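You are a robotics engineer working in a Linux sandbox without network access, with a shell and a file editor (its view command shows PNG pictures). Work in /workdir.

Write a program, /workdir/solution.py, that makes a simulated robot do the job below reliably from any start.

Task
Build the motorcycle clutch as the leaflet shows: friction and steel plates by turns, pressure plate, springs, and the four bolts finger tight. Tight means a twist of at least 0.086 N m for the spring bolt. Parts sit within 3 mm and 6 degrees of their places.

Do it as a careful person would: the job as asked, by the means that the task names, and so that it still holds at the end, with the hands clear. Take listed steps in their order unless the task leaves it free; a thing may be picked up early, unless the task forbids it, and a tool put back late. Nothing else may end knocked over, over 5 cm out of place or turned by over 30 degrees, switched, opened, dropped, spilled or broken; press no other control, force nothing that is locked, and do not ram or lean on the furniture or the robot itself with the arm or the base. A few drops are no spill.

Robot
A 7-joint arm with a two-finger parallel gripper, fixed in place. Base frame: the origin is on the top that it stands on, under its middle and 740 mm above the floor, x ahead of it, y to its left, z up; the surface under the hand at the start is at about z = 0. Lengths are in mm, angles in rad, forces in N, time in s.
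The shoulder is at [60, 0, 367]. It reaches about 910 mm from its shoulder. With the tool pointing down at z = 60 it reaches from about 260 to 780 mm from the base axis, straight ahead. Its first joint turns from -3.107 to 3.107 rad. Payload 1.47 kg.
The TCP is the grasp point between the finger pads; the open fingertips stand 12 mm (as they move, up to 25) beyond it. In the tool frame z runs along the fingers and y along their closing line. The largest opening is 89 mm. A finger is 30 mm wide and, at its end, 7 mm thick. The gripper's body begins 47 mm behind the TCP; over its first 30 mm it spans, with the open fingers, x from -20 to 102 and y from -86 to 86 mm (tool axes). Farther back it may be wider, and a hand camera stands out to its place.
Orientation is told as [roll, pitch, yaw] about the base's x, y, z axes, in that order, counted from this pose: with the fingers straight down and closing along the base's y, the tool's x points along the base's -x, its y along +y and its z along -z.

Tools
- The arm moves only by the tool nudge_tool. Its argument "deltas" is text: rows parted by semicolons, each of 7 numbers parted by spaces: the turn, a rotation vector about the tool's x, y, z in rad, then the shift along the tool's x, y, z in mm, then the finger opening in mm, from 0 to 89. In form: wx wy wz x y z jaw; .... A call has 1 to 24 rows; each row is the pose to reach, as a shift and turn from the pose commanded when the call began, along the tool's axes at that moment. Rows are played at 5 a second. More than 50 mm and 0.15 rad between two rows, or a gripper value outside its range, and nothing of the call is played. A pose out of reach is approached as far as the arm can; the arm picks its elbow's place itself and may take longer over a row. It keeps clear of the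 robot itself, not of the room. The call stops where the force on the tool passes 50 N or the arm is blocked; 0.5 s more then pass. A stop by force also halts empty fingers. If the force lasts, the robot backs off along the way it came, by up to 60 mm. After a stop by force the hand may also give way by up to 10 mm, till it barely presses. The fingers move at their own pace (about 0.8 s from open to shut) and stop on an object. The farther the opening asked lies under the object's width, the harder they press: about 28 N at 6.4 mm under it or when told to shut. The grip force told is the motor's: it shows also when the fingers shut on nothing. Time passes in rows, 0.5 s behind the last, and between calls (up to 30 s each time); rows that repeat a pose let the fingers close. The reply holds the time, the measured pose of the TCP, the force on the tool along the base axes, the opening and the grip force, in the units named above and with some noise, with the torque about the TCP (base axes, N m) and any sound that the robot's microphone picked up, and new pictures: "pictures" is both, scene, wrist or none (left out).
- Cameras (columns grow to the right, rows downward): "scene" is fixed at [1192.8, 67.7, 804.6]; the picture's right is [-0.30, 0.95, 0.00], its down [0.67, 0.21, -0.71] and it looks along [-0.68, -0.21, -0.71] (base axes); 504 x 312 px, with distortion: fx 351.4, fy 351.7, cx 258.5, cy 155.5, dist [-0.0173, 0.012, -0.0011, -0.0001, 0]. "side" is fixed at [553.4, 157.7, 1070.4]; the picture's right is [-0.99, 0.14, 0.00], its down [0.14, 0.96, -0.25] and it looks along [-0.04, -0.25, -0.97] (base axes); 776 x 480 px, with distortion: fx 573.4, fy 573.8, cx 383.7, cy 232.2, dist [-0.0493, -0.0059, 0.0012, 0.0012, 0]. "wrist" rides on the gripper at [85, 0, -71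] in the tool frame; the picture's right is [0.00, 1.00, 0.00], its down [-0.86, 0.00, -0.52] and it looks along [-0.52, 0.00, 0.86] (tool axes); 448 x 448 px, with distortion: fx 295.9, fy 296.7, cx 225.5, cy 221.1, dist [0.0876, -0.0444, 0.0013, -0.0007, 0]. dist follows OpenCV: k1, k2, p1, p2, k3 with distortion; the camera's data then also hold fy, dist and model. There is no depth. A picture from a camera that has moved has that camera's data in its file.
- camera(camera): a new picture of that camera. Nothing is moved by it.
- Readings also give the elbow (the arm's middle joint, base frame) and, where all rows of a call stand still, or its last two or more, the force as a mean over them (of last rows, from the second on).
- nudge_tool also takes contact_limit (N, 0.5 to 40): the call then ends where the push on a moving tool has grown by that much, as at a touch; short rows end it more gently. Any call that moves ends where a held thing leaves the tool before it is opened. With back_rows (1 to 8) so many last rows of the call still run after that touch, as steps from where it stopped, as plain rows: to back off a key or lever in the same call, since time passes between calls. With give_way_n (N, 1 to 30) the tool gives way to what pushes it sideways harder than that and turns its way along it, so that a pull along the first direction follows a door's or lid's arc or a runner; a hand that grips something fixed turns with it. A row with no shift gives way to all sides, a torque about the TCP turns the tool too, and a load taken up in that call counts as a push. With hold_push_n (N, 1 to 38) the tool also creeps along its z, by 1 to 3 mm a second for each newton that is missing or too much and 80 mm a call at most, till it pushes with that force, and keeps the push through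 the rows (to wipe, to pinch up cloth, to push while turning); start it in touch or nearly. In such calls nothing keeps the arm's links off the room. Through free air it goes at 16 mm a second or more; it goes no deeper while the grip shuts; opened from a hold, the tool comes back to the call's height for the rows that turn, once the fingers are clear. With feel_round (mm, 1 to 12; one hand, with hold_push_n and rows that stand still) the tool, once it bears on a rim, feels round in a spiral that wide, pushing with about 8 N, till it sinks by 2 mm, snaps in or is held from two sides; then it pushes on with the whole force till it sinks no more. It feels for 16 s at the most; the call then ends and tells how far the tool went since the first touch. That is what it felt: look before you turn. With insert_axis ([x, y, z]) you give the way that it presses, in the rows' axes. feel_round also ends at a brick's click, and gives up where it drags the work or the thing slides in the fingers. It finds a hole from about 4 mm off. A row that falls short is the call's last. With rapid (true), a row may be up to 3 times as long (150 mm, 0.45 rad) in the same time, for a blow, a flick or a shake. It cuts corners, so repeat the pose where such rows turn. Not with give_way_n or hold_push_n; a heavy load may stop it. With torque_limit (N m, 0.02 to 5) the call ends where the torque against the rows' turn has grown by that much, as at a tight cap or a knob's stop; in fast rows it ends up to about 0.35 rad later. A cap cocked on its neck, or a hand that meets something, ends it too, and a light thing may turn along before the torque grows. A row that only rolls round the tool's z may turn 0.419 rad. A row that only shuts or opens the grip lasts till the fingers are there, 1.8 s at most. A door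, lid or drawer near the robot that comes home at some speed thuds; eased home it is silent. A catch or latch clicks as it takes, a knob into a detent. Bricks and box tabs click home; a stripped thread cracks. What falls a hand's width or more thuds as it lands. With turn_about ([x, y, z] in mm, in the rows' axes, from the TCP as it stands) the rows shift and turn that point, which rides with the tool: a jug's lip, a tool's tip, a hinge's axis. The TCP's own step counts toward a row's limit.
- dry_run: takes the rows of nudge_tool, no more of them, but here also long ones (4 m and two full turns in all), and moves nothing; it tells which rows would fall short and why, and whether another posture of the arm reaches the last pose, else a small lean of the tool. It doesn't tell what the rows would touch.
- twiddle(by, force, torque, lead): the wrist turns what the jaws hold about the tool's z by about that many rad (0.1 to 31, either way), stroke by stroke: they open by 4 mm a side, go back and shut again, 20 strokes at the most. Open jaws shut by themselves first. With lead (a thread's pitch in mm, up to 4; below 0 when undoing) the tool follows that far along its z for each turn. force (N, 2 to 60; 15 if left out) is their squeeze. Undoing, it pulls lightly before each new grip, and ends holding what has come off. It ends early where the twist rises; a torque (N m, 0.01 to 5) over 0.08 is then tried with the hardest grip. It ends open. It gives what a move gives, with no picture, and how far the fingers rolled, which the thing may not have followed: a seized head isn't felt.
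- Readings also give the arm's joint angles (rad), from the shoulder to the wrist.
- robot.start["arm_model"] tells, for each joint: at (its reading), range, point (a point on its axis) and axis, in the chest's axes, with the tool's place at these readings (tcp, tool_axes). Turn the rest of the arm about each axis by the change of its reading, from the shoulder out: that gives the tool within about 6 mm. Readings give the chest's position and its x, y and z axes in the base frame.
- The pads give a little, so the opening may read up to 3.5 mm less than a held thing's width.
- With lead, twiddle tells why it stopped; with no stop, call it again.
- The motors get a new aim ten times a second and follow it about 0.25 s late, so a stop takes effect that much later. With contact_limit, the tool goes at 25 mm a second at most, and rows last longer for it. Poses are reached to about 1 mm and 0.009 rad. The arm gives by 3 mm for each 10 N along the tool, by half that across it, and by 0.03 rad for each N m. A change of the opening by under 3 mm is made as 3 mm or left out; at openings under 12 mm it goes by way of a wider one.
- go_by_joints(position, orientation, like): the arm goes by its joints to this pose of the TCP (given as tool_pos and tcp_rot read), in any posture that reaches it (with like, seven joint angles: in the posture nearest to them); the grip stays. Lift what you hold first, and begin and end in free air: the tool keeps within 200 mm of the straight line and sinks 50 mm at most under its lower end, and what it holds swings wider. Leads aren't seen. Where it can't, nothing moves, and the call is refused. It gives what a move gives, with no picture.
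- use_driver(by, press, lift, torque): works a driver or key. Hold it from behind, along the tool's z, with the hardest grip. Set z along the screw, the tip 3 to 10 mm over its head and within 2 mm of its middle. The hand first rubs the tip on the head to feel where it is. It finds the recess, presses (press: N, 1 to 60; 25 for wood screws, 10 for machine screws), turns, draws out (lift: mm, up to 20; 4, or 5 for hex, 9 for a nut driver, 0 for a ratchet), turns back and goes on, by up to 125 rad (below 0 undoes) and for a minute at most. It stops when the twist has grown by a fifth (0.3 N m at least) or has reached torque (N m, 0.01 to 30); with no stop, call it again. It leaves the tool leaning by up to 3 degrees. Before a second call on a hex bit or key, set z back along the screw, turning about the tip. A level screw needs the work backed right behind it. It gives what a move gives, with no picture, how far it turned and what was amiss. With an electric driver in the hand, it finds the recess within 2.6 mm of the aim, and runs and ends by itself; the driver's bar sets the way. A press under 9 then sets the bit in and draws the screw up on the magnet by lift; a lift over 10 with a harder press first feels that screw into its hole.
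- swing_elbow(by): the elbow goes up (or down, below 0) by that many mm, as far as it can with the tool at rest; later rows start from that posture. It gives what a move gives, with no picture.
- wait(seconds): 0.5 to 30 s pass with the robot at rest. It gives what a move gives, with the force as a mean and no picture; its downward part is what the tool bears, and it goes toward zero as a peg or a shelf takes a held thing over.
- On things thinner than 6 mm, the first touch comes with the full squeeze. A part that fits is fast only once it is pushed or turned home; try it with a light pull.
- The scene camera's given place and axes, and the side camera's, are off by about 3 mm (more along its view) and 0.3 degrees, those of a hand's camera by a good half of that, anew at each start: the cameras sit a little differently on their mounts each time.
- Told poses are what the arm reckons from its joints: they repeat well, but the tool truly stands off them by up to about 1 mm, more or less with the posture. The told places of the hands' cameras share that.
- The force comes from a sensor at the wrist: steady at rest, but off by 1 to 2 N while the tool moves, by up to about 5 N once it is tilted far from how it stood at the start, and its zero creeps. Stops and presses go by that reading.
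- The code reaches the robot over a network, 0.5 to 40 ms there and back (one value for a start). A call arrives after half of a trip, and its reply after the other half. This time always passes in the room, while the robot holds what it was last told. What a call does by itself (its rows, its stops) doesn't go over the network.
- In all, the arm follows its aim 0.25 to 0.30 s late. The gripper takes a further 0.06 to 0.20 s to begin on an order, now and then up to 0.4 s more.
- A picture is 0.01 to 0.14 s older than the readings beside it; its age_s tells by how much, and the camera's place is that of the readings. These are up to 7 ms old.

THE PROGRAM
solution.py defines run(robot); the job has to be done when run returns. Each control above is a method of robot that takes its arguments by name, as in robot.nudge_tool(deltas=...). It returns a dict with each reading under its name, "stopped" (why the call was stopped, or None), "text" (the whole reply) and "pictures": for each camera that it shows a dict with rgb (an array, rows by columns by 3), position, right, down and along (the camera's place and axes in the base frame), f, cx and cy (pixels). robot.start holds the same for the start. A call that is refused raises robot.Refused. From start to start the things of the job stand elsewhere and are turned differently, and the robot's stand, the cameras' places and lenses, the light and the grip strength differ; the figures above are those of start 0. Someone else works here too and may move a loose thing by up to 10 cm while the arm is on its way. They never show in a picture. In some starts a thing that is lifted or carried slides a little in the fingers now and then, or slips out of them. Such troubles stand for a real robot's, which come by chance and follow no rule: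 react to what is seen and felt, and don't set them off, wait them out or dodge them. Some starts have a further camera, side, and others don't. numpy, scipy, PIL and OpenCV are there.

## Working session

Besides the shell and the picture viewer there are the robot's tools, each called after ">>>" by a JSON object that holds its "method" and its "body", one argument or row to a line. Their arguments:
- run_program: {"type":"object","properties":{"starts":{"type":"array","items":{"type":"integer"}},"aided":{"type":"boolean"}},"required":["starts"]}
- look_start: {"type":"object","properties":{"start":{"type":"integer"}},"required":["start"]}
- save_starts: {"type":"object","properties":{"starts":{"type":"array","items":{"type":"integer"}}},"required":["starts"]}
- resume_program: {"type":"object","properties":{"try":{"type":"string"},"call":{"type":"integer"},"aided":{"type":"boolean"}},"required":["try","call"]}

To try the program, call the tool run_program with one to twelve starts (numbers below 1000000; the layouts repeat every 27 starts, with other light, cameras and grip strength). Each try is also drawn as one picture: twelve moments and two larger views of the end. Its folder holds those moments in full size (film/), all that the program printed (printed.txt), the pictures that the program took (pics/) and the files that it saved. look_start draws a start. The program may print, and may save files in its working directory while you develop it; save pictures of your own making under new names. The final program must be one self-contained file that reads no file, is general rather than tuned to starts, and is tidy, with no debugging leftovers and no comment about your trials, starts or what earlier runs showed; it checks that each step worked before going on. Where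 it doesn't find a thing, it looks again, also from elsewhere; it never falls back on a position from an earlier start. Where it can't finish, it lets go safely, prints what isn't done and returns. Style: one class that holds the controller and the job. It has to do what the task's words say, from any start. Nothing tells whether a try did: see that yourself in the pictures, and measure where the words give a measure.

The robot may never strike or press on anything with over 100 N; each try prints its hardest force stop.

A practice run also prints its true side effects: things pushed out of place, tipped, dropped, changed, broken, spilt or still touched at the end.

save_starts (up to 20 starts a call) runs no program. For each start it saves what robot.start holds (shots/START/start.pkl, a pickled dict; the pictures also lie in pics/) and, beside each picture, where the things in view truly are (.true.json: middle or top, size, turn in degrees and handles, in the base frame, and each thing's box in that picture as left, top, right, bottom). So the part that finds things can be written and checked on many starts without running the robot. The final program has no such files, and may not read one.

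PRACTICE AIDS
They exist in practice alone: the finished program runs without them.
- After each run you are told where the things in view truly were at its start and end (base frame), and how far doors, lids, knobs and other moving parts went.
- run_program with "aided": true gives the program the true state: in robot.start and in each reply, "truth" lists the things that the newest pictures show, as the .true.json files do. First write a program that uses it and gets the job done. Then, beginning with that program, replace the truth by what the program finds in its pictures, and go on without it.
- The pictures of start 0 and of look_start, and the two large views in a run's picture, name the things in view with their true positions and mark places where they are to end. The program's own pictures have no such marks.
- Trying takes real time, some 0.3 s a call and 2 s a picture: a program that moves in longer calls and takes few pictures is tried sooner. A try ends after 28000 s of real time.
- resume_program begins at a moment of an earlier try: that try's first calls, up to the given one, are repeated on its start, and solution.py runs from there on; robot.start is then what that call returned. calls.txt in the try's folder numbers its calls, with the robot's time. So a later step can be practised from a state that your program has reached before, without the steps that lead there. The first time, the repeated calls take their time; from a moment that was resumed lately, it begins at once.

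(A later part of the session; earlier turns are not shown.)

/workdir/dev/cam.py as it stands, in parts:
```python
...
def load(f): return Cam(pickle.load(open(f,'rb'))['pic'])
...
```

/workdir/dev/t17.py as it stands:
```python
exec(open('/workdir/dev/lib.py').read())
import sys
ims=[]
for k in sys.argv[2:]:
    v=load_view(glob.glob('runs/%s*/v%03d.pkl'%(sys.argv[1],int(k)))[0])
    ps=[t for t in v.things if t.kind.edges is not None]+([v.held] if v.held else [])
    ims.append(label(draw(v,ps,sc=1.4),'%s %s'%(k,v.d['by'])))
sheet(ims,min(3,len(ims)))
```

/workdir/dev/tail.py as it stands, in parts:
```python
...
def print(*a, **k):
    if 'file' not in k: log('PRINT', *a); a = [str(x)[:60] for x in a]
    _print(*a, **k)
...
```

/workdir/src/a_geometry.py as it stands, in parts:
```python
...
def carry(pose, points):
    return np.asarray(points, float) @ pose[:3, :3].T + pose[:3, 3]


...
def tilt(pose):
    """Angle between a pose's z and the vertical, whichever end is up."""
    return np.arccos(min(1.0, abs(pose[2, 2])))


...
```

>>> {"method": "run_program", "body": {
  "starts": [28,31,35,47],
  "aided": true
}}

```text
start 28: the program ran to its end; ended at 974 s after 579 calls; force stops 0; side effects: none; picture: runs/028_start28/film.png
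truly, at the start (base frame, mm): friction plate middle [246.0, -256.0, 18.0], turned -45.0 degrees; steel plate middle [508.0, -517.0, 17.0], turned -45.0 degrees; friction plate middle [359.0, -143.0, 18.0], turned -45.0 degrees; steel plate middle [610.0, -423.0, 17.0], turned -45.0 degrees; friction plate middle [137.0, -146.0, 18.0], turned -45.0 degrees; steel plate middle [611.0, -623.0, 17.0], turned -47.0 degrees; friction plate middle [250.0, -33.0, 18.0], turned -45.0 degrees; pressure plate middle [707.0, -524.0, 18.0], turned -38.0 degrees; clutch spring middle [370.0, -304.0, 11.0], turned 145.0 degrees; clutch spring middle [332.0, -347.0, 17.0], turned -61.0 degrees; clutch spring middle [469.0, -408.0, 11.0], turned -74.0 degrees; clutch spring middle [401.0, -445.0, 17.0], turned 82.0 degrees; spring bolt middle [287.0, -370.0, 14.0], turned -45.0 degrees; spring bolt middle [285.0, -426.0, 9.0], turned -133.0 degrees; spring bolt middle [328.0, -474.0, 11.0], turned -97.0 degrees; spring bolt middle [390.0, -515.0, 11.0], turned 161.0 degrees
truly, at the end (base frame, mm): friction plate middle [476.0, -287.0, 51.0], turned 45.0 degrees; steel plate middle [476.0, -288.0, 53.0], turned 46.0 degrees; friction plate middle [476.0, -288.0, 55.0], turned 44.0 degrees; steel plate middle [476.0, -288.0, 63.0], turned -44.0 degrees; friction plate middle [476.0, -288.0, 60.0], turned 45.0 degrees; steel plate middle [476.0, -287.0, 58.0], turned 45.0 degrees; friction plate middle [476.0, -287.0, 65.0], turned 45.0 degrees; pressure plate middle [476.0, -287.0, 78.0], turned -45.0 degrees; clutch spring middle [476.0, -315.0, 87.0], turned 150.0 degrees; clutch spring middle [503.0, -287.0, 87.0], turned 131.0 degrees; clutch spring middle [450.0, -287.0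, 87.0], turned -65.0 degrees; clutch spring middle [477.0, -261.0, 87.0], turned 113.0 degrees; spring bolt middle [287.0, -370.0, 14.0], turned -45.0 degrees; spring bolt middle [285.0, -426.0, 9.0], turned -133.0 degrees; spring bolt middle [328.0, -474.0, 11.0], turned -97.0 degrees; spring bolt middle [390.0, -515.0, 11.0], turned 161.0 degrees
Setback: the steel plate slipped out of the fingers.
Setback: the spring is not in its seat.
Setback: there is no way to take the bolt.
Setback: the bolt has moved.
Setback: the bolt has moved.
Setback: a pose is out of reach.
Setback: the bolt has moved.
Setback: the bolt has moved.
Setback: there is no way to take the bolt.
Setback: there is no way to take the bolt.
Not fitted: bolt, bolt, bolt, bolt
fitted 12 real 736

start 31: the program ran to its end; ended at 1907 s after 1030 calls; force stops 0; side effects: none; picture: runs/028_start31/film.png
truly, at the start (base frame, mm): friction plate middle [695.0, 257.0, 18.0], turned 180.0 degrees; steel plate middle [319.0, 265.0, 17.0], turned 179.0 degrees; friction plate middle [695.0, 97.0, 18.0], turned 180.0 degrees; steel plate middle [325.0, 97.0, 17.0], turned 180.0 degrees; friction plate middle [850.0, 257.0, 18.0], turned 180.0 degrees; steel plate middle [167.0, 258.0, 17.0], turned 179.0 degrees; friction plate middle [850.0, 97.0, 18.0], turned 180.0 degrees; pressure plate middle [193.0, 123.0, 18.0], turned 175.0 degrees; clutch spring middle [589.0, 208.0, 8.0], turned -22.0 degrees; clutch spring middle [513.0, 213.0, 8.0], turned -14.0 degrees; clutch spring middle [478.0, 200.0, 11.0], turned -89.0 degrees; clutch spring middle [424.0, 226.0, 8.0], turned -90.0 degrees; spring bolt middle [589.0, 287.0, 17.0], turned 79.0 degrees; spring bolt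 middle [599.0, 347.0, 11.0], turned 1.0 degrees; spring bolt middle [477.0, 351.0, 9.0], turned -92.0 degrees; spring bolt middle [420.0, 340.0, 11.0], turned -180.0 degrees
truly, at the end (base frame, mm): friction plate middle [510.0, 117.0, 51.0], turned 90.0 degrees; steel plate middle [510.0, 117.0, 53.0], turned 90.0 degrees; friction plate middle [509.0, 117.0, 65.0], turned 90.0 degrees; steel plate middle [510.0, 117.0, 62.0], turned 180.0 degrees; friction plate middle [510.0, 117.0, 55.0], turned 90.0 degrees; steel plate middle [511.0, 117.0, 58.0], turned 90.0 degrees; friction plate middle [510.0, 118.0, 60.0], turned 90.0 degrees; pressure plate middle [510.0, 117.0, 78.0], turned 179.0 degrees; clutch spring middle [490.0, 136.0, 86.0], turned -1.0 degrees; clutch spring middle [529.0, 136.0, 86.0], turned -125.0 degrees; clutch spring middle [490.0, 97.0, 86.0], turned -174.0 degrees; clutch spring middle [529.0, 98.0, 86.0], turned -7.0 degrees; spring bolt middle [491.0, 136.0, 97.0], turned 79.0 degrees; spring bolt middle [529.0, 98.0, 97.0], turned -63.0 degrees; spring bolt middle [529.0, 136.0, 97.0], turned -10.0 degrees; spring bolt middle [491.0, 98.0, 97.0], turned -136.0 degrees
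Setback: the steel plate slipped out of the fingers.
Setback: the friction plate slipped out of the fingers.
Setback: the spring has to be taken anew.
Setback: the spring does not go in.
Setback: the spring has to be taken anew.
Setback: the bolt does not go in.
The clutch is built.
fitted 16 real 1603

start 35: the program ran to its end; ended at 890 s after 629 calls; force stops 0; side effects: none; picture: runs/028_start35/film.png
truly, at the start (base frame, mm): friction plate middle [355.0, -7.0, 18.0], turned 0.0 degrees; steel plate middle [749.0, -11.0, 17.0], turned 2.0 degrees; friction plate middle [355.0, 153.0, 18.0], turned 0.0 degrees; steel plate middle [726.0, 159.0, 17.0], turned 3.0 degrees; friction plate middle [200.0, -7.0, 18.0], turned 0.0 degrees; steel plate middle [880.0, -7.0, 17.0], turned 0.0 degrees; friction plate middle [200.0, 153.0, 18.0], turned 0.0 degrees; pressure plate middle [881.0, 134.0, 18.0], turned 0.0 degrees; clutch spring middle [481.0, 31.0, 11.0], turned 149.0 degrees; clutch spring middle [502.0, -13.0, 17.0], turned -4.0 degrees; clutch spring middle [529.0, 48.0, 11.0], turned -116.0 degrees; clutch spring middle [603.0, 43.0, 11.0], turned 75.0 degrees; spring bolt middle [394.0, -105.0, 11.0], turned -117.0 degrees; spring bolt middle [515.0, -59.0, 14.0], turned 0.0 degrees; spring bolt middle [565.0, -59.0, 14.0], turned 0.0 degrees; spring bolt middle [660.0, -98.0, 11.0], turned -14.0 degrees
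truly, at the end (base frame, mm): friction plate middle [540.0, 133.0, 60.0], turned -90.0 degrees; steel plate middle [540.0, 133.0, 53.0], turned 91.0 degrees; friction plate middle [540.0, 134.0, 51.0], turned 90.0 degrees; steel plate middle [539.0, 133.0, 63.0], turned 91.0 degrees; friction plate middle [540.0, 133.0, 55.0], turned -90.0 degrees; steel plate middle [540.0, 132.0, 58.0], turned 90.0 degrees; friction plate middle [540.0, 133.0, 65.0], turned 90.0 degrees; pressure plate middle [540.0, 133.0, 78.0], turned 90.0 degrees; clutch spring middle [558.0, 152.0, 87.0], turned 159.0 degrees; clutch spring middle [521.0, 114.0, 87.0], turned 9.0 degrees; clutch spring middle [527.0, 152.0, 103.0], turned -12.0 degrees; clutch spring middle [603.0, 43.0, 11.0], turned 75.0 degrees; spring bolt middle [394.0, -105.0, 11.0], turned -117.0 degrees; spring bolt middle [515.0, -59.0, 14.0], turned 0.0 degrees; spring bolt middle [565.0, -59.0, 14.0], turned 0.0 degrees; spring bolt middle [660.0, -98.0, 11.0], turned -14.0 degrees
Setback: the spring is not in its seat.
Setback: the spring has moved.
Setback: the spring has moved.
Setback: the fingers missed the spring.
Setback: the fingers missed the spring.
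Setback: the spring has moved.
Setback: the fingers missed the spring.
Setback: the fingers missed the spring.
Not fitted: spring, spring, bolt, bolt, bolt, bolt
fitted 10 real 620

start 47: the program ran to its end; ended at 1648 s after 752 calls; force stops 0; side effects: none; picture: runs/028_start47/film.png
truly, at the start (base frame, mm): friction plate middle [708.0, -133.0, 18.0], turned 135.0 degrees; steel plate middle [438.0, 137.0, 17.0], turned 137.0 degrees; friction plate middle [595.0, -246.0, 18.0], turned 135.0 degrees; steel plate middle [316.0, 33.0, 17.0], turned 129.0 degrees; friction plate middle [818.0, -243.0, 18.0], turned 135.0 degrees; steel plate middle [342.0, 232.0, 17.0], turned 135.0 degrees; friction plate middle [705.0, -356.0, 18.0], turned 135.0 degrees; pressure plate middle [228.0, 133.0, 18.0], turned 134.0 degrees; clutch spring middle [615.0, -37.0, 17.0], turned 128.0 degrees; clutch spring middle [589.0, -64.0, 11.0], turned 160.0 degrees; clutch spring middle [546.0, 17.0, 17.0], turned 131.0 degrees; clutch spring middle [502.0, 57.0, 17.0], turned 144.0 degrees; spring bolt middle [713.0, -6.0, 9.0], turned -49.0 degrees; spring bolt middle [600.0, 4.0, 17.0], turned -113.0 degrees; spring bolt middle [610.0, 83.0, 11.0], turned 71.0 degrees; spring bolt middle [510.0, 190.0, 11.0], turned -26.0 degrees
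truly, at the end (base frame, mm): friction plate middle [478.0, -101.0, 51.0], turned 45.0 degrees; steel plate middle [479.0, -101.0, 53.0], turned 45.0 degrees; friction plate middle [478.0, -101.0, 63.0], turned 45.0 degrees; steel plate middle [479.0, -101.0, 61.0], turned 45.0 degrees; friction plate middle [479.0, -101.0, 55.0], turned 45.0 degrees; steel plate middle [444.0, 0.0, 41.0], turned 94.0 degrees; friction plate middle [479.0, -101.0, 59.0], turned 44.0 degrees; pressure plate middle [478.0, -101.0, 77.0], turned 45.0 degrees; clutch spring middle [505.0, -102.0, 86.0], turned 141.0 degrees; clutch spring middle [451.0, -101.0, 86.0], turned 144.0 degrees; clutch spring middle [479.0, -128.0, 86.0], turned 127.0 degrees; clutch spring middle [478.0, -74.0, 86.0], turned 137.0 degrees; spring bolt middle [479.0, -74.0, 97.0], turned 30.0 degrees; spring bolt middle [452.0, -101.0, 97.0], turned 124.0 degrees; spring bolt middle [479.0, -128.0, 97.0], turned -102.0 degrees; spring bolt middle [506.0, -101.0, 97.0], turned -170.0 degrees
Setback: the steel plate slipped out of the fingers.
Setback: the bolt has to be taken anew.
The clutch is built.
fitted 16 real 1103
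```

```bash
cd /workdir; cat > dev/ctx <<'E'
#!/bin/sh
# context round each setback: dev/ctx RUN before after
/workdir/dev/lg $1 ${4:-190} | grep -B${2:-6} -A${3:-4} PRINT
E
chmod +x dev/ctx; dev/ctx 028_start47 8 6 | head -40; echo; dev/ctx 028_start28 7 4 | head -75
```

```text
 131   192  inspect ste<342.0 231.3 18.8|y0 t0.2>q0.65  
 131   192  plan_grasp {cost=0.03 least=0.50 depth=4.00 width=17 opening=23 pose=<308.1 264.9 39.8|y-135 t0.2> touch=False total=3.66}  
 133   198    POSTURE [0.82, -0.02, -0.0, 2.63, -0.0, 0.54, 0.03] [0.464, -0.028, 0.358, 2.628, 0.017, 0.538, 0.017]
 141   209  pick  [17.20 ste<-0.1 47.7 21.3|y-135 t0.1>q0.00 [ 0.6  0.4  0.2  2.6 -0.3  0.2  0.3]] 
 142   210    measure_held ste<341.8 231.7 33.7|y0 t0.1>q0.57 [ste<0.2 47.7 21.4|y-135 t0.0>q0.57 17.20 v38 true-est [ 0.2 -0.7 -1.7] tilt 0] 
 142   210    plan_release {cost=0.95 step=step seat=<0.0 0.0 57.9|y-225 t0.0> pose=<512.0 -67.4 79.5|y-225 t0.0> rise=31.10 total=7.01}  
 144   213    * go_by_joints the held thing left the tool; the commanded pose is now the  [508.7, -35.5, 161.1] F [0.2, -1.8, 0.0] w 0.0 
 144   213  place RAISED Setback('the steel plate slipped out of the fingers')
 144   213  PRINT Setback: the steel plate slipped out of the fingers.
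 150   223  sight_fitted ste<478.8 -100.5 56.5|y-226 t1.5>q0.47 v40 
 150   223  ===== friction plate 4
 152   227  inspect fri<704.8 -356.1 18.7|y-0 t0.3>q0.63  
 152   227  plan_grasp {cost=1.27 least=0.50 depth=4.00 width=21 opening=27 pose=<668.0 -319.0 39.7|y-135 t0.3> touch=False total=2.85}  
 165   243  pick  [21.10 fri<-0.1 52.2 20.5|y-135 t0.6>q0.00 [-0.5  1.1  0.   1.1 -0.   0.9 -1.3]] 
 166   244    measure_held fri<704.6 -355.0 34.0|y0 t0.2>q0.62 [fri<0.3 51.7 21.4|y-135 t0.5>q0.62 21.10 v44 true-est [ 0.4  0.  -1. ] tilt 0] 
--
 444   618  plan_grasp {cost=3.28 least=1.50 depth=5.50 width=19 opening=25 pose=<710.5 -9.1 29.5|y-128 t25.8> touch=True total=4.55}  
 454   638    * nudge_tool stopped in row 7: the force on the tool changed by as much a [710.4, -9.2, 29.0] F [0.1, -0.6, 0.0] w 25.2 
 456   641  pick  [18.80 bol<-5.8 -0.0 18.4|y-179 t45.4>q0.00 [-0.3  0.9  0.2  1.6  0.5  0.4 -1.5]] 
 457   642    measure_held bol<711.4 -6.9 25.7|y52 t71.2>q0.38 [bol<-5.9 -0.5 18.5|y-179 t45.5>q0.38 18.80 v105 true-est [ 0.6  0.9 -0.7] tilt 110] 
 457   642    plan_release   
 461   649      * nudge_tool stopped in row 5: the force on the tool changed by as much a [388.5, 69.8, 35.5] F [0.2, -0.3, -0.8] w 18.8 
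 464   653    set_down  <383.9 68.3 66.3|y-158 t25.5> 
 464   653  place RAISED Setback('the bolt has to be taken anew')
 464   653  PRINT Setback: the bolt has to be taken anew.
 464   653  ===== bolt 12
 474   668  inspect bol<600.1 3.3 17.4|y68 t0.6>q0.49  
 474   668  plan_grasp {cost=0.39 least=4 depth=7.00 width=14 opening=20 pose=<600.4 3.4 46.5|y-202 t0.6> touch=False total=0.40}  
 488   687  pick  [12.00 bol<0.3 0.0 29.1|y-270 t0.3>q0.00 [-0.   0.7  0.   1.9 -0.   0.6  0.4]] 
 489   688    measure_held bol<600.0 3.2 33.3|y68 t0.4>q0.23 [bol<0.1 0.2 29.0|y-270 t0.2>q0.23 12.00 v110 true-est [ 0.  -0.2 -0.3] tilt 1] 
 489   688    plan_release {cost=0.01 step=step seat=<19.1 19.1 97.0|y-60 t0.0> pose=<451.7 -101.1 126.2|y-195 t0.2> rise=6.50 total=0.01}  
--
 722  1456  place  [<484.3 -129.7 164.6|y-195 t10.7> 0 [-0.3  0.3 -0.   2.1 -0.   0.9 -0. ]] 
 725  1461  sight_fitted bol<478.4 -128.4 103.0|y-223 t0.9>q0.39 v146 
 731  1517    * twiddle  [478.7, -128.3, 128.7] F [-0.3, -0.6, -0.3] w 18.8 {'fingers rolled': 13.003, 'strokes': 6}
 733  1567    * twiddle  [479.3, -128.5, 128.3] F [0.3, -0.4, -0.3] w 18.8 {'fingers rolled': 13.003, 'strokes': 6}
 735  1617    * twiddle  [478.7, -128.6, 125.3] F [0.0, -0.6, -0.2] w 18.8 {'fingers rolled': 13.003, 'strokes': 6}
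 737  1630    * twiddle the twist at the wrist rose to the torque asked for [478.8, -128.8, 126.0] F [0.3, -0.4, -0.2] w 18.8 {'fingers rolled': 0.297, 'strokes': 2}
 748  1644  tighten  [-0.06 0.11 0.12 0.25] 
 752  1648  sight_fitted bol<479.0 -128.1 98.3|y-219 t0.8>q0.40 v148 

 138   195  inspect ste<610.7 -622.6 19.0|y-2 t0.4>q0.64  
 138   195  plan_grasp {cost=10.54 least=3.05 depth=6.55 width=17 opening=23 pose=<574.2 -583.9 36.4|y43 t17.6> touch=True total=14.80}  
 147   211    * nudge_tool stopped in row 7: the force on the tool changed by as much a [574.1, -584.1, 35.4] F [-0.1, 0.0, 0.5] w 23.1 
 149   214  pick  [16.80 ste<0.1 -45.6 32.4|y46 t17.5>q0.00 [-0.8  1.4 -0.   0.7  0.   0.7  1.5]] 
 150   215    measure_held ste<610.2 -622.0 33.7|y-2 t0.0>q0.59 [ste<-0.1 -45.1 32.8|y46 t17.5>q0.59 16.80 v38 true-est [ 0.8  0.  -0.7] tilt 0] 
 150   215    plan_release {cost=0.12 step=step seat=<0.0 0.0 57.9|y-45 t0.0> pose=<438.6 -324.8 75.9|y-225 t17.5> rise=29.60 total=5.22}  
 151   216  place RAISED Setback('the steel plate slipped out of the fingers')
 151   216  PRINT Setback: the steel plate slipped out of the fingers.
 151   216  ===== steel plate 3
 155   222  inspect ste<598.4 -608.6 18.6|y-1 t0.6>q0.67  
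 155   222  plan_grasp {cost=7.62 least=2.20 depth=5.70 width=17 opening=23 pose=<562.4 -571.5 37.3|y-136 t11.9> touch=False total=11.89}  
 168   242  pick  [16.80 ste<-0.1 46.7 28.0|y-134 t11.9>q0.00 [-0.9  1.4  0.   0.7 -0.   0.9 -1.6]] 
--
 369   525    plan_release {cost=0.10 step=step seat=<-19.1 -19.1 86.5|y-120 t0.0> pose=<506.1 -291.2 116.8|y-217 t3.1> rise=2.50 total=0.10}  
 373   531    measure_held spr<503.9 -286.9 129.7|y15 t0.0>q0.30 [spr<-3.3 -0.5 30.3|y-232 t3.2>q0.30 17.10 v89 true-est [ 3.1 -3.1  3.3] tilt 2] 
 375   533    measure_held spr<503.2 -287.4 112.8|y15 t0.1>q0.27 [spr<-3.3 -0.3 30.4|y-232 t3.2>q0.27 17.10 v90 true-est [ 2.8 -2.6  3.2] tilt 2] 
 378   537      * nudge_tool stopped in row 6: the force on the tool changed by as much a [506.4, -291.4, 134.6] F [0.6, -0.2, 0.4] w 17.1 
 378   537    feel_in  <506.4 -291.4 134.6|y-217 t3.1> 
 381   540  place  [<506.3 -291.8 167.2|y-217 t3.1> 0 [-0.6  0.4 -0.   1.9  0.   0.8  0. ]] 
 388   555  sight_fitted  v93 
 388   555  PRINT Setback: the spring is not in its seat.
 388   555  ===== spring 9
 392   561  inspect spr<520.5 -296.9 84.3|y-37 t86.8>q0.61  (4s)
 392   561  plan_grasp {cost=2.08 least=1.50 depth=6.00 width=17 opening=23 pose=<513.5 -291.7 104.0|y-217 t51.6> touch=False total=9.28}  (11s)
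 403   592  pick  [17.10 spr<-9.4 -0.0 19.1|y-177 t41.7>q0.00 [-0.5  0.7 -0.   2.5  0.1 -0.9  0. ]] 
--
 490   707    feel_in  <476.8 -260.3 117.0|y-210 t1.1> 
 493   711  place  [<476.3 -259.8 149.4|y-210 t1.1> 0 [-0.5  0.3 -0.   2.2 -0.   0.6 -0. ]] 
 497   716  sight_fitted spr<476.6 -260.9 88.2|y-225 t0.7>q0.51 v117 
 497   716  ===== bolt 12
 501   722  inspect bol<532.5 -342.9 82.5|y-220 t69.3>q0.29  (4s)
 501   722  plan_grasp   
 501   722  plan_grasp   
 501   722  PRINT Setback: there is no way to take the bolt.
 501   722  ===== bolt 12
 505   739  inspect bol<488.9 -357.9 91.6|y35 t67.2>q0.27  
 505   739  plan_grasp   (5s)
 505   739  plan_grasp {cost=2.58 least=1.50 depth=6.00 width=19 opening=25 pose=<485.5 -361.2 112.0|y-136 t43.0> touch=False total=4.13}  
 509   756  pick RAISED Setback('the bolt has moved')
 509   756  PRINT Setback: the bolt has moved.
 509   756  ===== bolt 12
 515   766  inspect bol<468.4 -364.6 93.3|y39 t68.5>q0.25  (5s)
 515   766  plan_grasp   (9s)
 515   766  plan_grasp {cost=1.62 least=1.50 depth=6.00 width=19 opening=25 pose=<459.7 -372.9 106.8|y44 t43.0> touch=False total=1.71}  
 519   785  pick RAISED Setback('the bolt has moved')
 519   785  PRINT Setback: the bolt has moved.
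 519   785  ===== bolt 12
 527   806  inspect   (14s)
 533   834  inspect   (17s)
 537   847  inspect bol<558.5 -296.9 116.0|y-253 t68.1>q0.27  (8s)
 537   847  plan_grasp {cost=0.31 least=1.50 depth=6.00 width=19 opening=25 pose=<549.3 -286.5 129.6|y-228 t43.0> touch=False total=2.06}  
 538   857  pick RAISED Setback('a pose is out of reach')
 538   857  PRINT Setback: a pose is out of reach.
 538   857  ===== bolt 12
 546   874  inspect   (7s)
 552   896  inspect   (9s)
 556   906  inspect bol<506.0 -379.7 120.6|y-227 t79.8>q0.28  (5s)
 556   906  plan_grasp {cost=0.63 least=1.50 depth=6.00 width=19 opening=25 pose=<498.6 -372.5 137.8|y-225 t43.0> touch=False total=2.24}  
 561   918  pick RAISED Setback('the bolt has moved')
 561   918  PRINT Setback: the bolt has moved.
 561   918  ===== bolt 12
 567   928  inspect bol<493.4 -376.1 120.7|y-223 t73.7>q0.24  (3s)
 567   928  plan_grasp {cost=9.20 least=1.50 depth=6.00 width=19 opening=25 pose=<488.8 -371.4 141.2|y-226 t43.0> touch=False total=10.84}  (3s)
 570   941  pick RAISED Setback('the bolt has moved')
 570   941  PRINT Setback: the bolt has moved.
 570   941  ===== bolt 12
 575   950  inspect bol<455.6 -371.4 125.6|y16 t67.1>q0.25  (4s)
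 575   950  plan_grasp   (7s)
 575   950  plan_grasp   (7s)
 575   950  PRINT Setback: there is no way to take the bolt.
 575   950  ===== bolt 12
 579   974  inspect bol<487.6 -305.8 116.2|y16 t7.9>q0.35  (8s)
 579   974  plan_grasp   
 579   974  plan_grasp   
 579   974  PRINT Setback: there is no way to take the bolt.
```

```bash
cd /workdir; dev/ctx 028_start35 9 3 | head -36; echo; dev/ctx 028_start31 5 3 170 | grep -v "stopped in row" | head -75
```

```text
 456   605      * nudge_tool stopped in row 5: the force on the tool changed by as much a [532.5, 154.4, 136.8] F [-0.6, 0.0, 0.1] w 17.3 
 460   609      * nudge_tool stopped in row 5: the force on the tool changed by as much a [533.1, 155.9, 136.7] F [-0.9, 0.2, 0.0] w 17.3 
 465   613      * nudge_tool stopped in row 5: the force on the tool changed by as much a [530.8, 154.5, 136.4] F [-0.9, 0.0, 0.1] w 17.3 
 468   616      * nudge_tool stopped in row 5: the force on the tool changed by as much a [533.8, 154.4, 136.7] F [-0.6, 0.1, 0.4] w 17.3 
 471   619      * nudge_tool stopped in row 6: the force on the tool changed by as much a [531.8, 156.6, 136.5] F [-0.7, 0.2, -0.2] w 17.3 
 474   622      * nudge_tool stopped in row 5: the force on the tool changed by as much a [532.3, 153.7, 136.2] F [-1.0, -0.1, 0.4] w 17.3 
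 474   622    feel_in  <532.3 153.7 136.2|y-158 t6.0> 
 477   626  place  [<530.6 153.5 168.4|y-158 t6.0> 0 [ 0.2  0.3  0.1  2.2  0.   0.5 -0.1]] 
 484   641  sight_fitted  v98 
 484   641  PRINT Setback: the spring is not in its seat.
 484   641  ===== spring 10
 490   658  inspect   (9s)
 494   668  inspect spr<622.2 61.0 68.1|y7 t25.3>q0.25  (4s)
 494   668  plan_grasp {cost=0.01 least=5 depth=10.00 width=17 opening=23 pose=<630.9 67.9 91.7|y-173 t25.3> touch=False total=0.60}  
 498   677  pick RAISED Setback('the spring has moved')
 498   677  PRINT Setback: the spring has moved.
 498   677  ===== spring 10
 506   697  inspect   (7s)
 510   708  inspect spr<591.9 61.1 51.7|y-1 t15.7>q0.28  (3s)
 510   708  plan_grasp {cost=1.18 least=5 depth=10.00 width=17 opening=23 pose=<589.2 67.6 76.8|y-240 t15.7> touch=False total=2.78}  
 515   718  pick RAISED Setback('the spring has moved')
 515   718  PRINT Setback: the spring has moved.
 515   718  ===== spring 10
 525   730  inspect spr<606.6 57.7 44.1|y1 t16.0>q0.31  (3s)
 525   730  plan_grasp {cost=11.47 least=5 depth=10.00 width=17 opening=23 pose=<608.9 48.9 69.3|y-91 t5.8> touch=False total=16.47}  (8s)
 537   756  pick RAISED Setback('the fingers missed the spring')
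 537   756  PRINT Setback: the fingers missed the spring.
 537   756  ===== spring 10
 548   770  inspect spr<612.2 39.3 43.6|y-187 t19.2>q0.30  
 548   770  plan_grasp {cost=0.97 least=5 depth=10.00 width=17 opening=23 pose=<608.2 46.9 68.2|y-231 t19.2> touch=False total=5.93}  
 560   789  pick RAISED Setback('the fingers missed the spring')
 560   789  PRINT Setback: the fingers missed the spring.
 560   789  ===== spring 10
 570   802  inspect spr<609.5 59.3 50.2|y85 t31.3>q0.32  (3s)
 570   802  plan_grasp {cost=1.31 least=5 depth=10.00 width=17 opening=23 pose=<614.1 72.0 72.5|y-248 t31.3> touch=False total=1.90}  
 576   814  pick RAISED Setback('the spring has moved')

 211   306  pick  [17.30 ste<-0.4 -47.7 21.9|y-90 t0.7>q0.00 [ 0.3  0.3 -0.   2.7  0.   0.1 -1.3]] 
 212   307    measure_held ste<323.4 95.9 33.3|y-0 t0.2>q0.58 [ste<-0.3 -48.1 21.9|y-90 t0.6>q0.58 17.30 v52 true-est [ 0.6  1.1 -1.3] tilt 0] 
 212   307    plan_release {cost=0.23 step=step seat=<0.0 0.0 62.5|y-90 t0.0> pose=<509.1 67.4 83.3|y-180 t0.6> rise=16.00 total=3.36}  
 213   308  place RAISED Setback('the steel plate slipped out of the fingers')
 213   308  PRINT Setback: the steel plate slipped out of the fingers.
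 213   308  ===== steel plate 5
 219   319  inspect   
 221   324  inspect ste<323.3 80.4 18.1|y1 t0.1>q0.65  
--
 260   378  pick  [21.20 fri<-0.1 -52.2 20.5|y-90 t0.4>q0.00 [ 0.1  1.2  0.   1.  -0.   1.  -1.4]] 
 261   379    measure_held fri<694.6 96.3 34.4|y0 t0.2>q0.64 [fri<-0.4 -52.3 20.0|y-90 t0.5>q0.64 21.20 v65 true-est [ 0.4  0.7 -0.4] tilt 0] 
 261   379    plan_release {cost=0.22 step=step seat=<0.0 0.0 64.8|y-90 t0.0> pose=<509.4 63.4 84.0|y-180 t0.5> rise=15.20 total=3.78}  
 262   380  place RAISED Setback('the friction plate slipped out of the fingers')
 262   380  PRINT Setback: the friction plate slipped out of the fingers.
 262   380  ===== friction plate 6
 268   392  inspect   
 270   395  inspect fri<754.5 94.9 18.0|y-10 t0.4>q0.67  
--
 391   572    measure_held spr<591.7 215.0 26.8|y70 t81.2>q0.28 [spr<13.7 -0.1 15.9|y-186 t46.8>q0.28 17.30 v94 true-est [-2.7 -7.  -1.8] tilt 90] 
 391   572    plan_release   
 398   584    set_down  <327.6 178.9 67.4|y-142 t34.5> 
 398   584  place RAISED Setback('the spring has to be taken anew')
 398   584  PRINT Setback: the spring has to be taken anew.
 398   584  ===== spring 9
 407   598  inspect spr<477.3 199.3 12.0|y-92 t1.3>q0.64  
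 407   598  plan_grasp {cost=4.34 least=5 depth=10.00 width=17 opening=23 pose=<476.2 204.6 38.2|y-77 t1.3> touch=False total=4.92}  
--
 546   754    feel_in RAISED Setback('the spring does not go in')
 546   754  place RAISED Setback('the spring does not go in')
 546   754  PRINT Setback: the spring does not go in.
 547   754    measure_held spr<488.1 133.1 114.8|y74 t2.6>q0.21 [spr<-19.4 0.2 31.5|y-182 t67.5>q0.21 16.70 v110 true-est [ 2.9  7.9 -3.8] tilt 174] 
 547   754    plan_release   
 554   768    set_down  <699.5 175.8 75.5|y-179 t16.7> 
 554   768  place RAISED Setback('the spring has to be taken anew')
 554   768  PRINT Setback: the spring has to be taken anew.
 554   768  ===== spring 10
 563   780  inspect spr<697.6 174.7 14.1|y5 t85.2>q0.58  
 563   780  plan_grasp {cost=1.30 least=1.50 depth=6.00 width=17 opening=23 pose=<692.0 174.3 34.9|y-175 t43.0> touch=True total=3.92}  
--
 757  1014    feel_in RAISED Setback('the bolt does not go in')
 757  1014  place RAISED Setback('the bolt does not go in')
 757  1014  PRINT Setback: the bolt does not go in.
 758  1015    measure_held bol<527.2 136.4 111.3|y-105 t0.1>q0.36 [bol<-10.4 -0.1 20.0|y-0 t66.5>q0.36 18.70 v134 true-est [ 0.8  0.6 -0.3] tilt 0] 
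 758  1015    plan_release {cost=1.51 step=step seat=<19.1 19.1 97.0|y-105 t0.0> pose=<533.7 156.6 94.9|y-104 t66.5> rise=6.50 total=2.79}  
 762  1019    measure_held bol<527.7 134.7 127.9|y-105 t0.4>q0.36 [bol<-10.5 -0.1 20.5|y0 t66.3>q0.36 18.70 v135 true-est [0.3 1.3 0.1] tilt 0] 
--
 989  1773    * twiddle  [528.8, 97.2, 129.5] F [0.2, 0.1, -0.4] w 19.3 {'fingers rolled': 13.003, 'strokes': 6}
 991  1823    * twiddle  [528.5, 97.1, 127.4] F [0.3, -0.2, -0.4] w 19.3 {'fingers rolled': 13.003, 'strokes': 6}
 993  1870    * twiddle the twist at the wrist rose to the torque asked for [528.7, 97.1, 126.6] F [0.6, 0.0, -0.5] w 19.3 {'fingers rolled': 10.088, 'strokes': 6}
1026  1902  tighten  [0.17 0.07 0.07 0.01 -0.01 -0.05 0.14 0.10 0.11 0.12 0.10 0.05 0.01 -0.05 0.09 0.15 0.10 0.06 -0.01 -0.06 0.11 0.16 0.09 0.06] 
1030  1907  sight_fitted bol<528.2 96.6 96.7|y-4 t0.7>q0.46 v169 
1030  1907  PRINT The clutch is built.
```

```bash
cd /workdir; cat > dev/slides.py <<'E'
# true in-hand position of held parts over time
import sys
exec(open('/workdir/dev/lib.py').read())
N={'spring':'clutch spring','bolt':'spring bolt'}
for run in sys.argv[1:]:
  for r in sorted(glob.glob('/workdir/runs/'+run+'*')):
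    rows=[];last=None
    for f in sorted(glob.glob(r+'/v*.pkl')):
        d=pickle.load(open(f,'rb'))
        if not d['held'] or not d['truth']: last=None; continue
        n,h=d['held']; T=d['truth']['things'] if isinstance(d['truth'],dict) else d['truth']
        T=[t for t in T if t['name']==N.get(n,n)]
        if not T: continue
        p=(d['hand']@h)[:3,3]; t=min(T,key=lambda t:norm(t['centre']-p))
        if last is None: rows.append([f[-8:-4],n[:3],h[:3,3].round(1)]); h0=h
        last=1
        rows[-1].append('%s t%d/%d'%((carry(inv(d['hand']),t['centre'])-h0[:3,3]).round(0).astype(int),t['tilt'],np.degrees(tilt(d['hand']@h0))))
    print(r[-12:])
    for row in rows:
        if row[1] in('spr','bol') or 1: print(' ',*row)
E
python3 dev/slides.py 028_start28 028_start31 028_start35 | cut -c1-170
```

```text
/028_start28
  v017 fri [-0.3 52.2 21. ] [0 1 1] t0/0 [0 0 1] t0/0 [-1  0  1] t0/0
  v024 ste [ -1.  -47.7  21.1] [0 0 1] t0/0 [-1  0  4] t3/0 [0 0 3] t0/3
  v031 fri [  0.2 -52.2  21.3] [0 0 1] t0/0 [0 0 1] t0/0 [0 1 1] t0/0
  v038 ste [  0.1 -45.6  32.4] [-1  0  1] t0/0
  v042 ste [-0.1 46.7 28. ] [-1  0  1] t180/0 [0 0 3] t178/0 [0 1 2] t180/2
  v050 fri [ 0.2 52.1 22.1] [0 1 2] t0/0 [ 0 -1  8] t8/0 [0 0 8] t3/5
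  v057 ste [ -0.4 -47.7  21.5] [-1  0  1] t0/0 [0 0 1] t0/0 [0 0 1] t0/0
  v065 fri [ 0.4 52.2 21.4] [0 1 1] t0/0 [-1  1  1] t0/0 [0 1 1] t0/0
  v072 pre [-10.9  -0.   30. ] [ 2  0 -2] t0/0 [0 1 4] t2/0 [0 0 4] t2/4
  v080 spr [-0.9  0.  25.7] [1 0 1] t0/0 [1 0 1] t0/0 [1 0 1] t1/0
  v088 spr [ 0.1  0.  25.8] [1 0 1] t0/0 [1 0 1] t2/3 [0 0 1] t2/3
  v098 spr [-9.4 -0.  19.1] [1 1 1] t90/86 [1 1 1] t177/0 [1 0 1] t177/0
  v106 spr [ 0.   0.  26.2] [0 0 2] t1/1 [-1  0  1] t2/0 [-1  0  2] t1/0
  v114 spr [ 0.   0.  25.4] [0 0 2] t0/0 [0 0 1] t1/0 [0 0 1] t1/0
/028_start31
  v017 fri [ 0.4 52.2 21. ] [1 0 1] t0/0 [ 1 -1  1] t0/0 [ 1 -1  0] t0/0
  v024 ste [ -0.6 -47.7  21.2] [1 0 0] t0/0 [ 1 -1  0] t0/0 [ 0 -1  1] t0/0
  v031 fri [ 0.3 49.9 33.4] [1 0 0] t0/0 [1 0 0] t0/0 [0 0 1] t0/0
  v038 ste [ -0.1 -47.7  21.5] [1 1 1] t0/0 [1 0 0] t1/0 [ 1 -1  1] t0/0
  v045 fri [-0.2 51.6 27.5] [ 1  1 -1] t0/0 [ 1 -1  0] t0/0 [ 1 -1  1] t0/0
  v052 ste [ -0.4 -47.7  21.9] [1 0 1] t0/0
  v058 ste [ 0.1 47.7 21. ] [ 1 -1  1] t0/0 [1 0 0] t1/0 [1 0 0] t1/0
  v065 fri [ -0.1 -52.2  20.5] [0 0 0] t0/0
  v071 fri [-0.3 52.2 20.9] [1 1 0] t0/0 [ 1 -1  1] t0/0 [ 1 -1  0] t0/0
  v078 pre [ 5.2  0.  29.1] [ 1  0 -3] t0/0 [ 0  0 -2] t0/0 [ 0  0 -3] t0/0
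  v086 spr [-0.5  0.  22. ] [1 1 0] t90/85 [ 1 -1  1] t176/6 [ 1 -1  1] t176/6
  v094 spr [10.7  0.  19.1] [-2  0  2] t90/84
  v099 spr [-5.6  0.  26.6] [0 0 1] t0/1 [0 0 1] t1/0 [1 0 1] t1/0
  v107 spr [-10.4   0.   23.9] [1 0 1] t90/83 [1 0 1] t174/0 [0 0 0] t174/3 [-2  0  1] t174/3
  v115 spr [-9.5  0.  18.9] [1 0 0] t90/85 [ 0  0 -1] t175/0 [ 0  0 -1] t176/0
  v123 spr [10.8 -0.  18.2] [1 0 0] t90/86 [1 0 0] t3/0 [ 0 -1  0] t3/0
  v131 bol [-8.6  0.  20.2] [-1  0 -1] t111/70 [-1  0 -1] t1/0 [-1  0 -1] t1/0 [-1  1 -1] t0/0 [-1  0 -1] t0/0 [-1  0 -1] t1/0
  v144 bol [-0.3  0.  29.6] [ 1 -1  0] t0/0 [1 0 0] t1/0 [2 0 0] t1/0
  v154 bol [-1.   0.  28.4] [1 0 0] t2/0 [ 1  0 -1] t2/0 [1 0 0] t2/0
  v164 bol [-0.4 -0.  30. ] [ 1  1 -1] t1/0 [ 1 -1  2] t1/0 [1 0 2] t1/0
/028_start35
  v017 fri [ -0.3 -52.2  21. ] [ 1 -1  2] t0/0 [1 0 1] t0/0 [ 0 -1  1] t0/0
  v024 ste [  0.3 -47.7  21.1] [0 0 1] t0/0 [0 0 1] t0/0 [ 0 -1  1] t0/0
  v032 fri [  0.  -51.2  29.5] [-1 -1  1] t0/0 [-1  0  0] t0/0 [ 0 -1  0] t0/0
  v039 ste [  0.  -46.2  30.6] [0 0 2] t0/0 [0 0 1] t0/0 [0 0 2] t0/0
  v047 fri [  0.3 -52.2  20.9] [-1  0  0] t0/0 [0 0 0] t0/0 [-1 -1  0] t0/0
  v054 ste [ -0.6 -47.7  21.3] [1 0 1] t0/0 [0 0 3] t4/0 [1 0 4] t1/3
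  v062 fri [-0.5 52.2 20.8] [1 0 1] t0/0 [1 0 1] t0/0 [1 1 1] t0/0
  v069 pre [-11.8   0.   29.2] [ 0  0 -1] t0/0 [ 1  0 -1] t0/0 [ 1  0 -1] t0/0
  v077 spr [ 0.3  0.  26.1] [-1  0  2] t0/1 [-1 -1  2] t2/0 [-1  0  2] t2/0
  v085 spr [ 0.1 -0.  25.9] [0 0 2] t0/1 [-1  0  2] t4/3 [0 0 1] t4/3
  v093 spr [-11.5  -0.   26.2] [0 0 0] t0/0 [0 0 1] t0/0 [0 0 1] t5/5
```

```bash
cd /workdir; dev/lg 028_start35 170 | awk '$1>425 && $1<456' | cut -c1-190;  dev/lg 028_start31 400 | awk '$1>685 && $1<800' | sed 's/nudge_tool stopped in row/row/; s/: the force on the tool changed by as much a*//' | cut -c1-175; python3 dev/t17.py 028_start31 132 133 134 135 136 137
```

```text
 432   582  pick  [17.30 spr<-11.5 -0.0 26.2|y-0 t0.1>q0.00 [ 0.1  0.5  0.   2.2 -0.   0.4  1.7]] 
 433   583    measure_held spr<528.3 48.6 27.7|y89 t0.2>q0.30 [spr<-11.9 0.0 25.9|y-0 t0.1>q0.30 17.30 v93 true-est [-0.3 -0.6 -0.7] tilt 0] 
 433   583    plan_release {cost=0.08 step=step seat=<-19.1 19.1 86.5|y-165 t0.0> pose=<532.6 155.7 112.5|y-165 t0.1> rise=4.00 total=1.41}  
 437   589    measure_held spr<519.1 153.7 126.2|y-172 t5.6>q0.31 [spr<-14.2 -1.3 29.4|y7 t5.7>q0.31 17.30 v94 true-est [ 2.9 -0.7  1.8] tilt 0] 
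 439   591    measure_held spr<520.9 151.9 112.5|y-165 t0.2>q0.32 [spr<-14.0 -1.0 29.5|y7 t5.6>q0.32 17.30 v95 true-est [2.1 0.1 2.5] tilt 5] 
 444   595      * nudge_tool stopped in row 5: the force on the tool changed by as much a [532.2, 155.2, 136.8] F [-0.6, 0.2, 0.2] w 17.3 
 448   599      * nudge_tool stopped in row 5: the force on the tool changed by as much a [531.7, 155.9, 136.8] F [-0.7, 0.1, 0.3] w 17.3 
 691   959      * row 4 [533.3, 156.8, 105.8] F [2.6, -1.0, -0.2] w 18.7 
 699   965      * row 3 [534.7, 156.2, 106.5] F [1.0, -0.6, 0.1] w 18.7 
 707   972      * row 4 [533.1, 157.7, 106.2] F [2.0, -1.1, -0.4] w 18.7 
 711   975      * row 3 [532.2, 155.1, 106.9] F [1.8, -1.2, 0.1] w 18.7 
 715   979      * row 4 [535.2, 156.7, 106.5] F [1.5, -1.3, 0.1] w 18.7 
 723   986      * row 4 [532.4, 156.9, 106.6] F [4.8, -2.1, -0.2] w 18.7 
 729   991      * row 3 [534.6, 154.9, 106.8] F [0.8, -0.9, -0.1] w 18.7 
 737   997      * row 3 [534.1, 158.5, 106.9] F [1.9, -1.0, 0.2] w 18.7 
 745  1004      * row 3 [532.0, 155.3, 106.8] F [4.9, -2.1, -0.1] w 18.7 
 752  1010      * row 3 [535.7, 156.1, 107.2] F [-0.8, 0.0, -0.6] w 18.7 
 756  1013      * row 4 [533.0, 158.5, 106.7] F [1.8, -1.2, 0.4] w 18.7 
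 757  1014    feel_in RAISED Setback('the bolt does not go in')
 757  1014  place RAISED Setback('the bolt does not go in')
 757  1014  PRINT Setback: the bolt does not go in.
 758  1015    measure_held bol<527.2 136.4 111.3|y-105 t0.1>q0.36 [bol<-10.4 -0.1 20.0|y-0 t66.5>q0.36 18.70 v134 true-est [ 0.8  0.6 -0.3] tilt 0] 
 758  1015    plan_release {cost=1.51 step=step seat=<19.1 19.1 97.0|y-105 t0.0> pose=<533.7 156.6 94.9|y-104 t66.5> rise=6.50 total=2.79}  
 762  1019    measure_held bol<527.7 134.7 127.9|y-105 t0.4>q0.36 [bol<-10.5 -0.1 20.5|y0 t66.3>q0.36 18.70 v135 true-est [0.3 1.3 0.1] tilt 0] 
 764  1021    measure_held bol<528.4 134.4 112.5|y-105 t0.2>q0.36 [bol<-10.8 -0.0 20.7|y0 t66.2>q0.36 18.70 v136 true-est [ 0.6  1.6 -0.5] tilt 1] 
 767  1025      * row 6 [534.1, 157.0, 102.0] F [1.7, -0.9, 0.3] w 18.7 
 767  1025    feel_in  <534.1 157.0 102.0|y-104 t66.2> 
 770  1028  place  [<537.2 168.1 126.9|y-104 t66.2> 0 [ 0.7  1.2 -0.1  1.  -0.6  1.9 -0.6]] 
 774  1035  sight_fitted bol<528.4 134.6 101.9|y-44 t0.6>q0.36 v137 
 780  1092    * twiddle  [528.3, 135.4, 130.0] F [0.7, 0.0, -0.2] w 21.6 {'fingers rolled': 13.003, 'strokes': 6}
 782  1142    * twiddle  [528.8, 135.3, 127.2] F [0.5, 0.0, -0.3] w 21.6 {'fingers rolled': 13.003, 'strokes': 6}
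 784  1189    * twiddle the twist at the wrist rose to the torque asked for [528.7, 135.3, 125.8] F [0.6, 0.0, -0.5] w 21.2 {'fingers rolled': 9.372, 'strokes': 6}
 797  1203  tighten  [0.02 0.13 0.10 0.15 0.17] 
```

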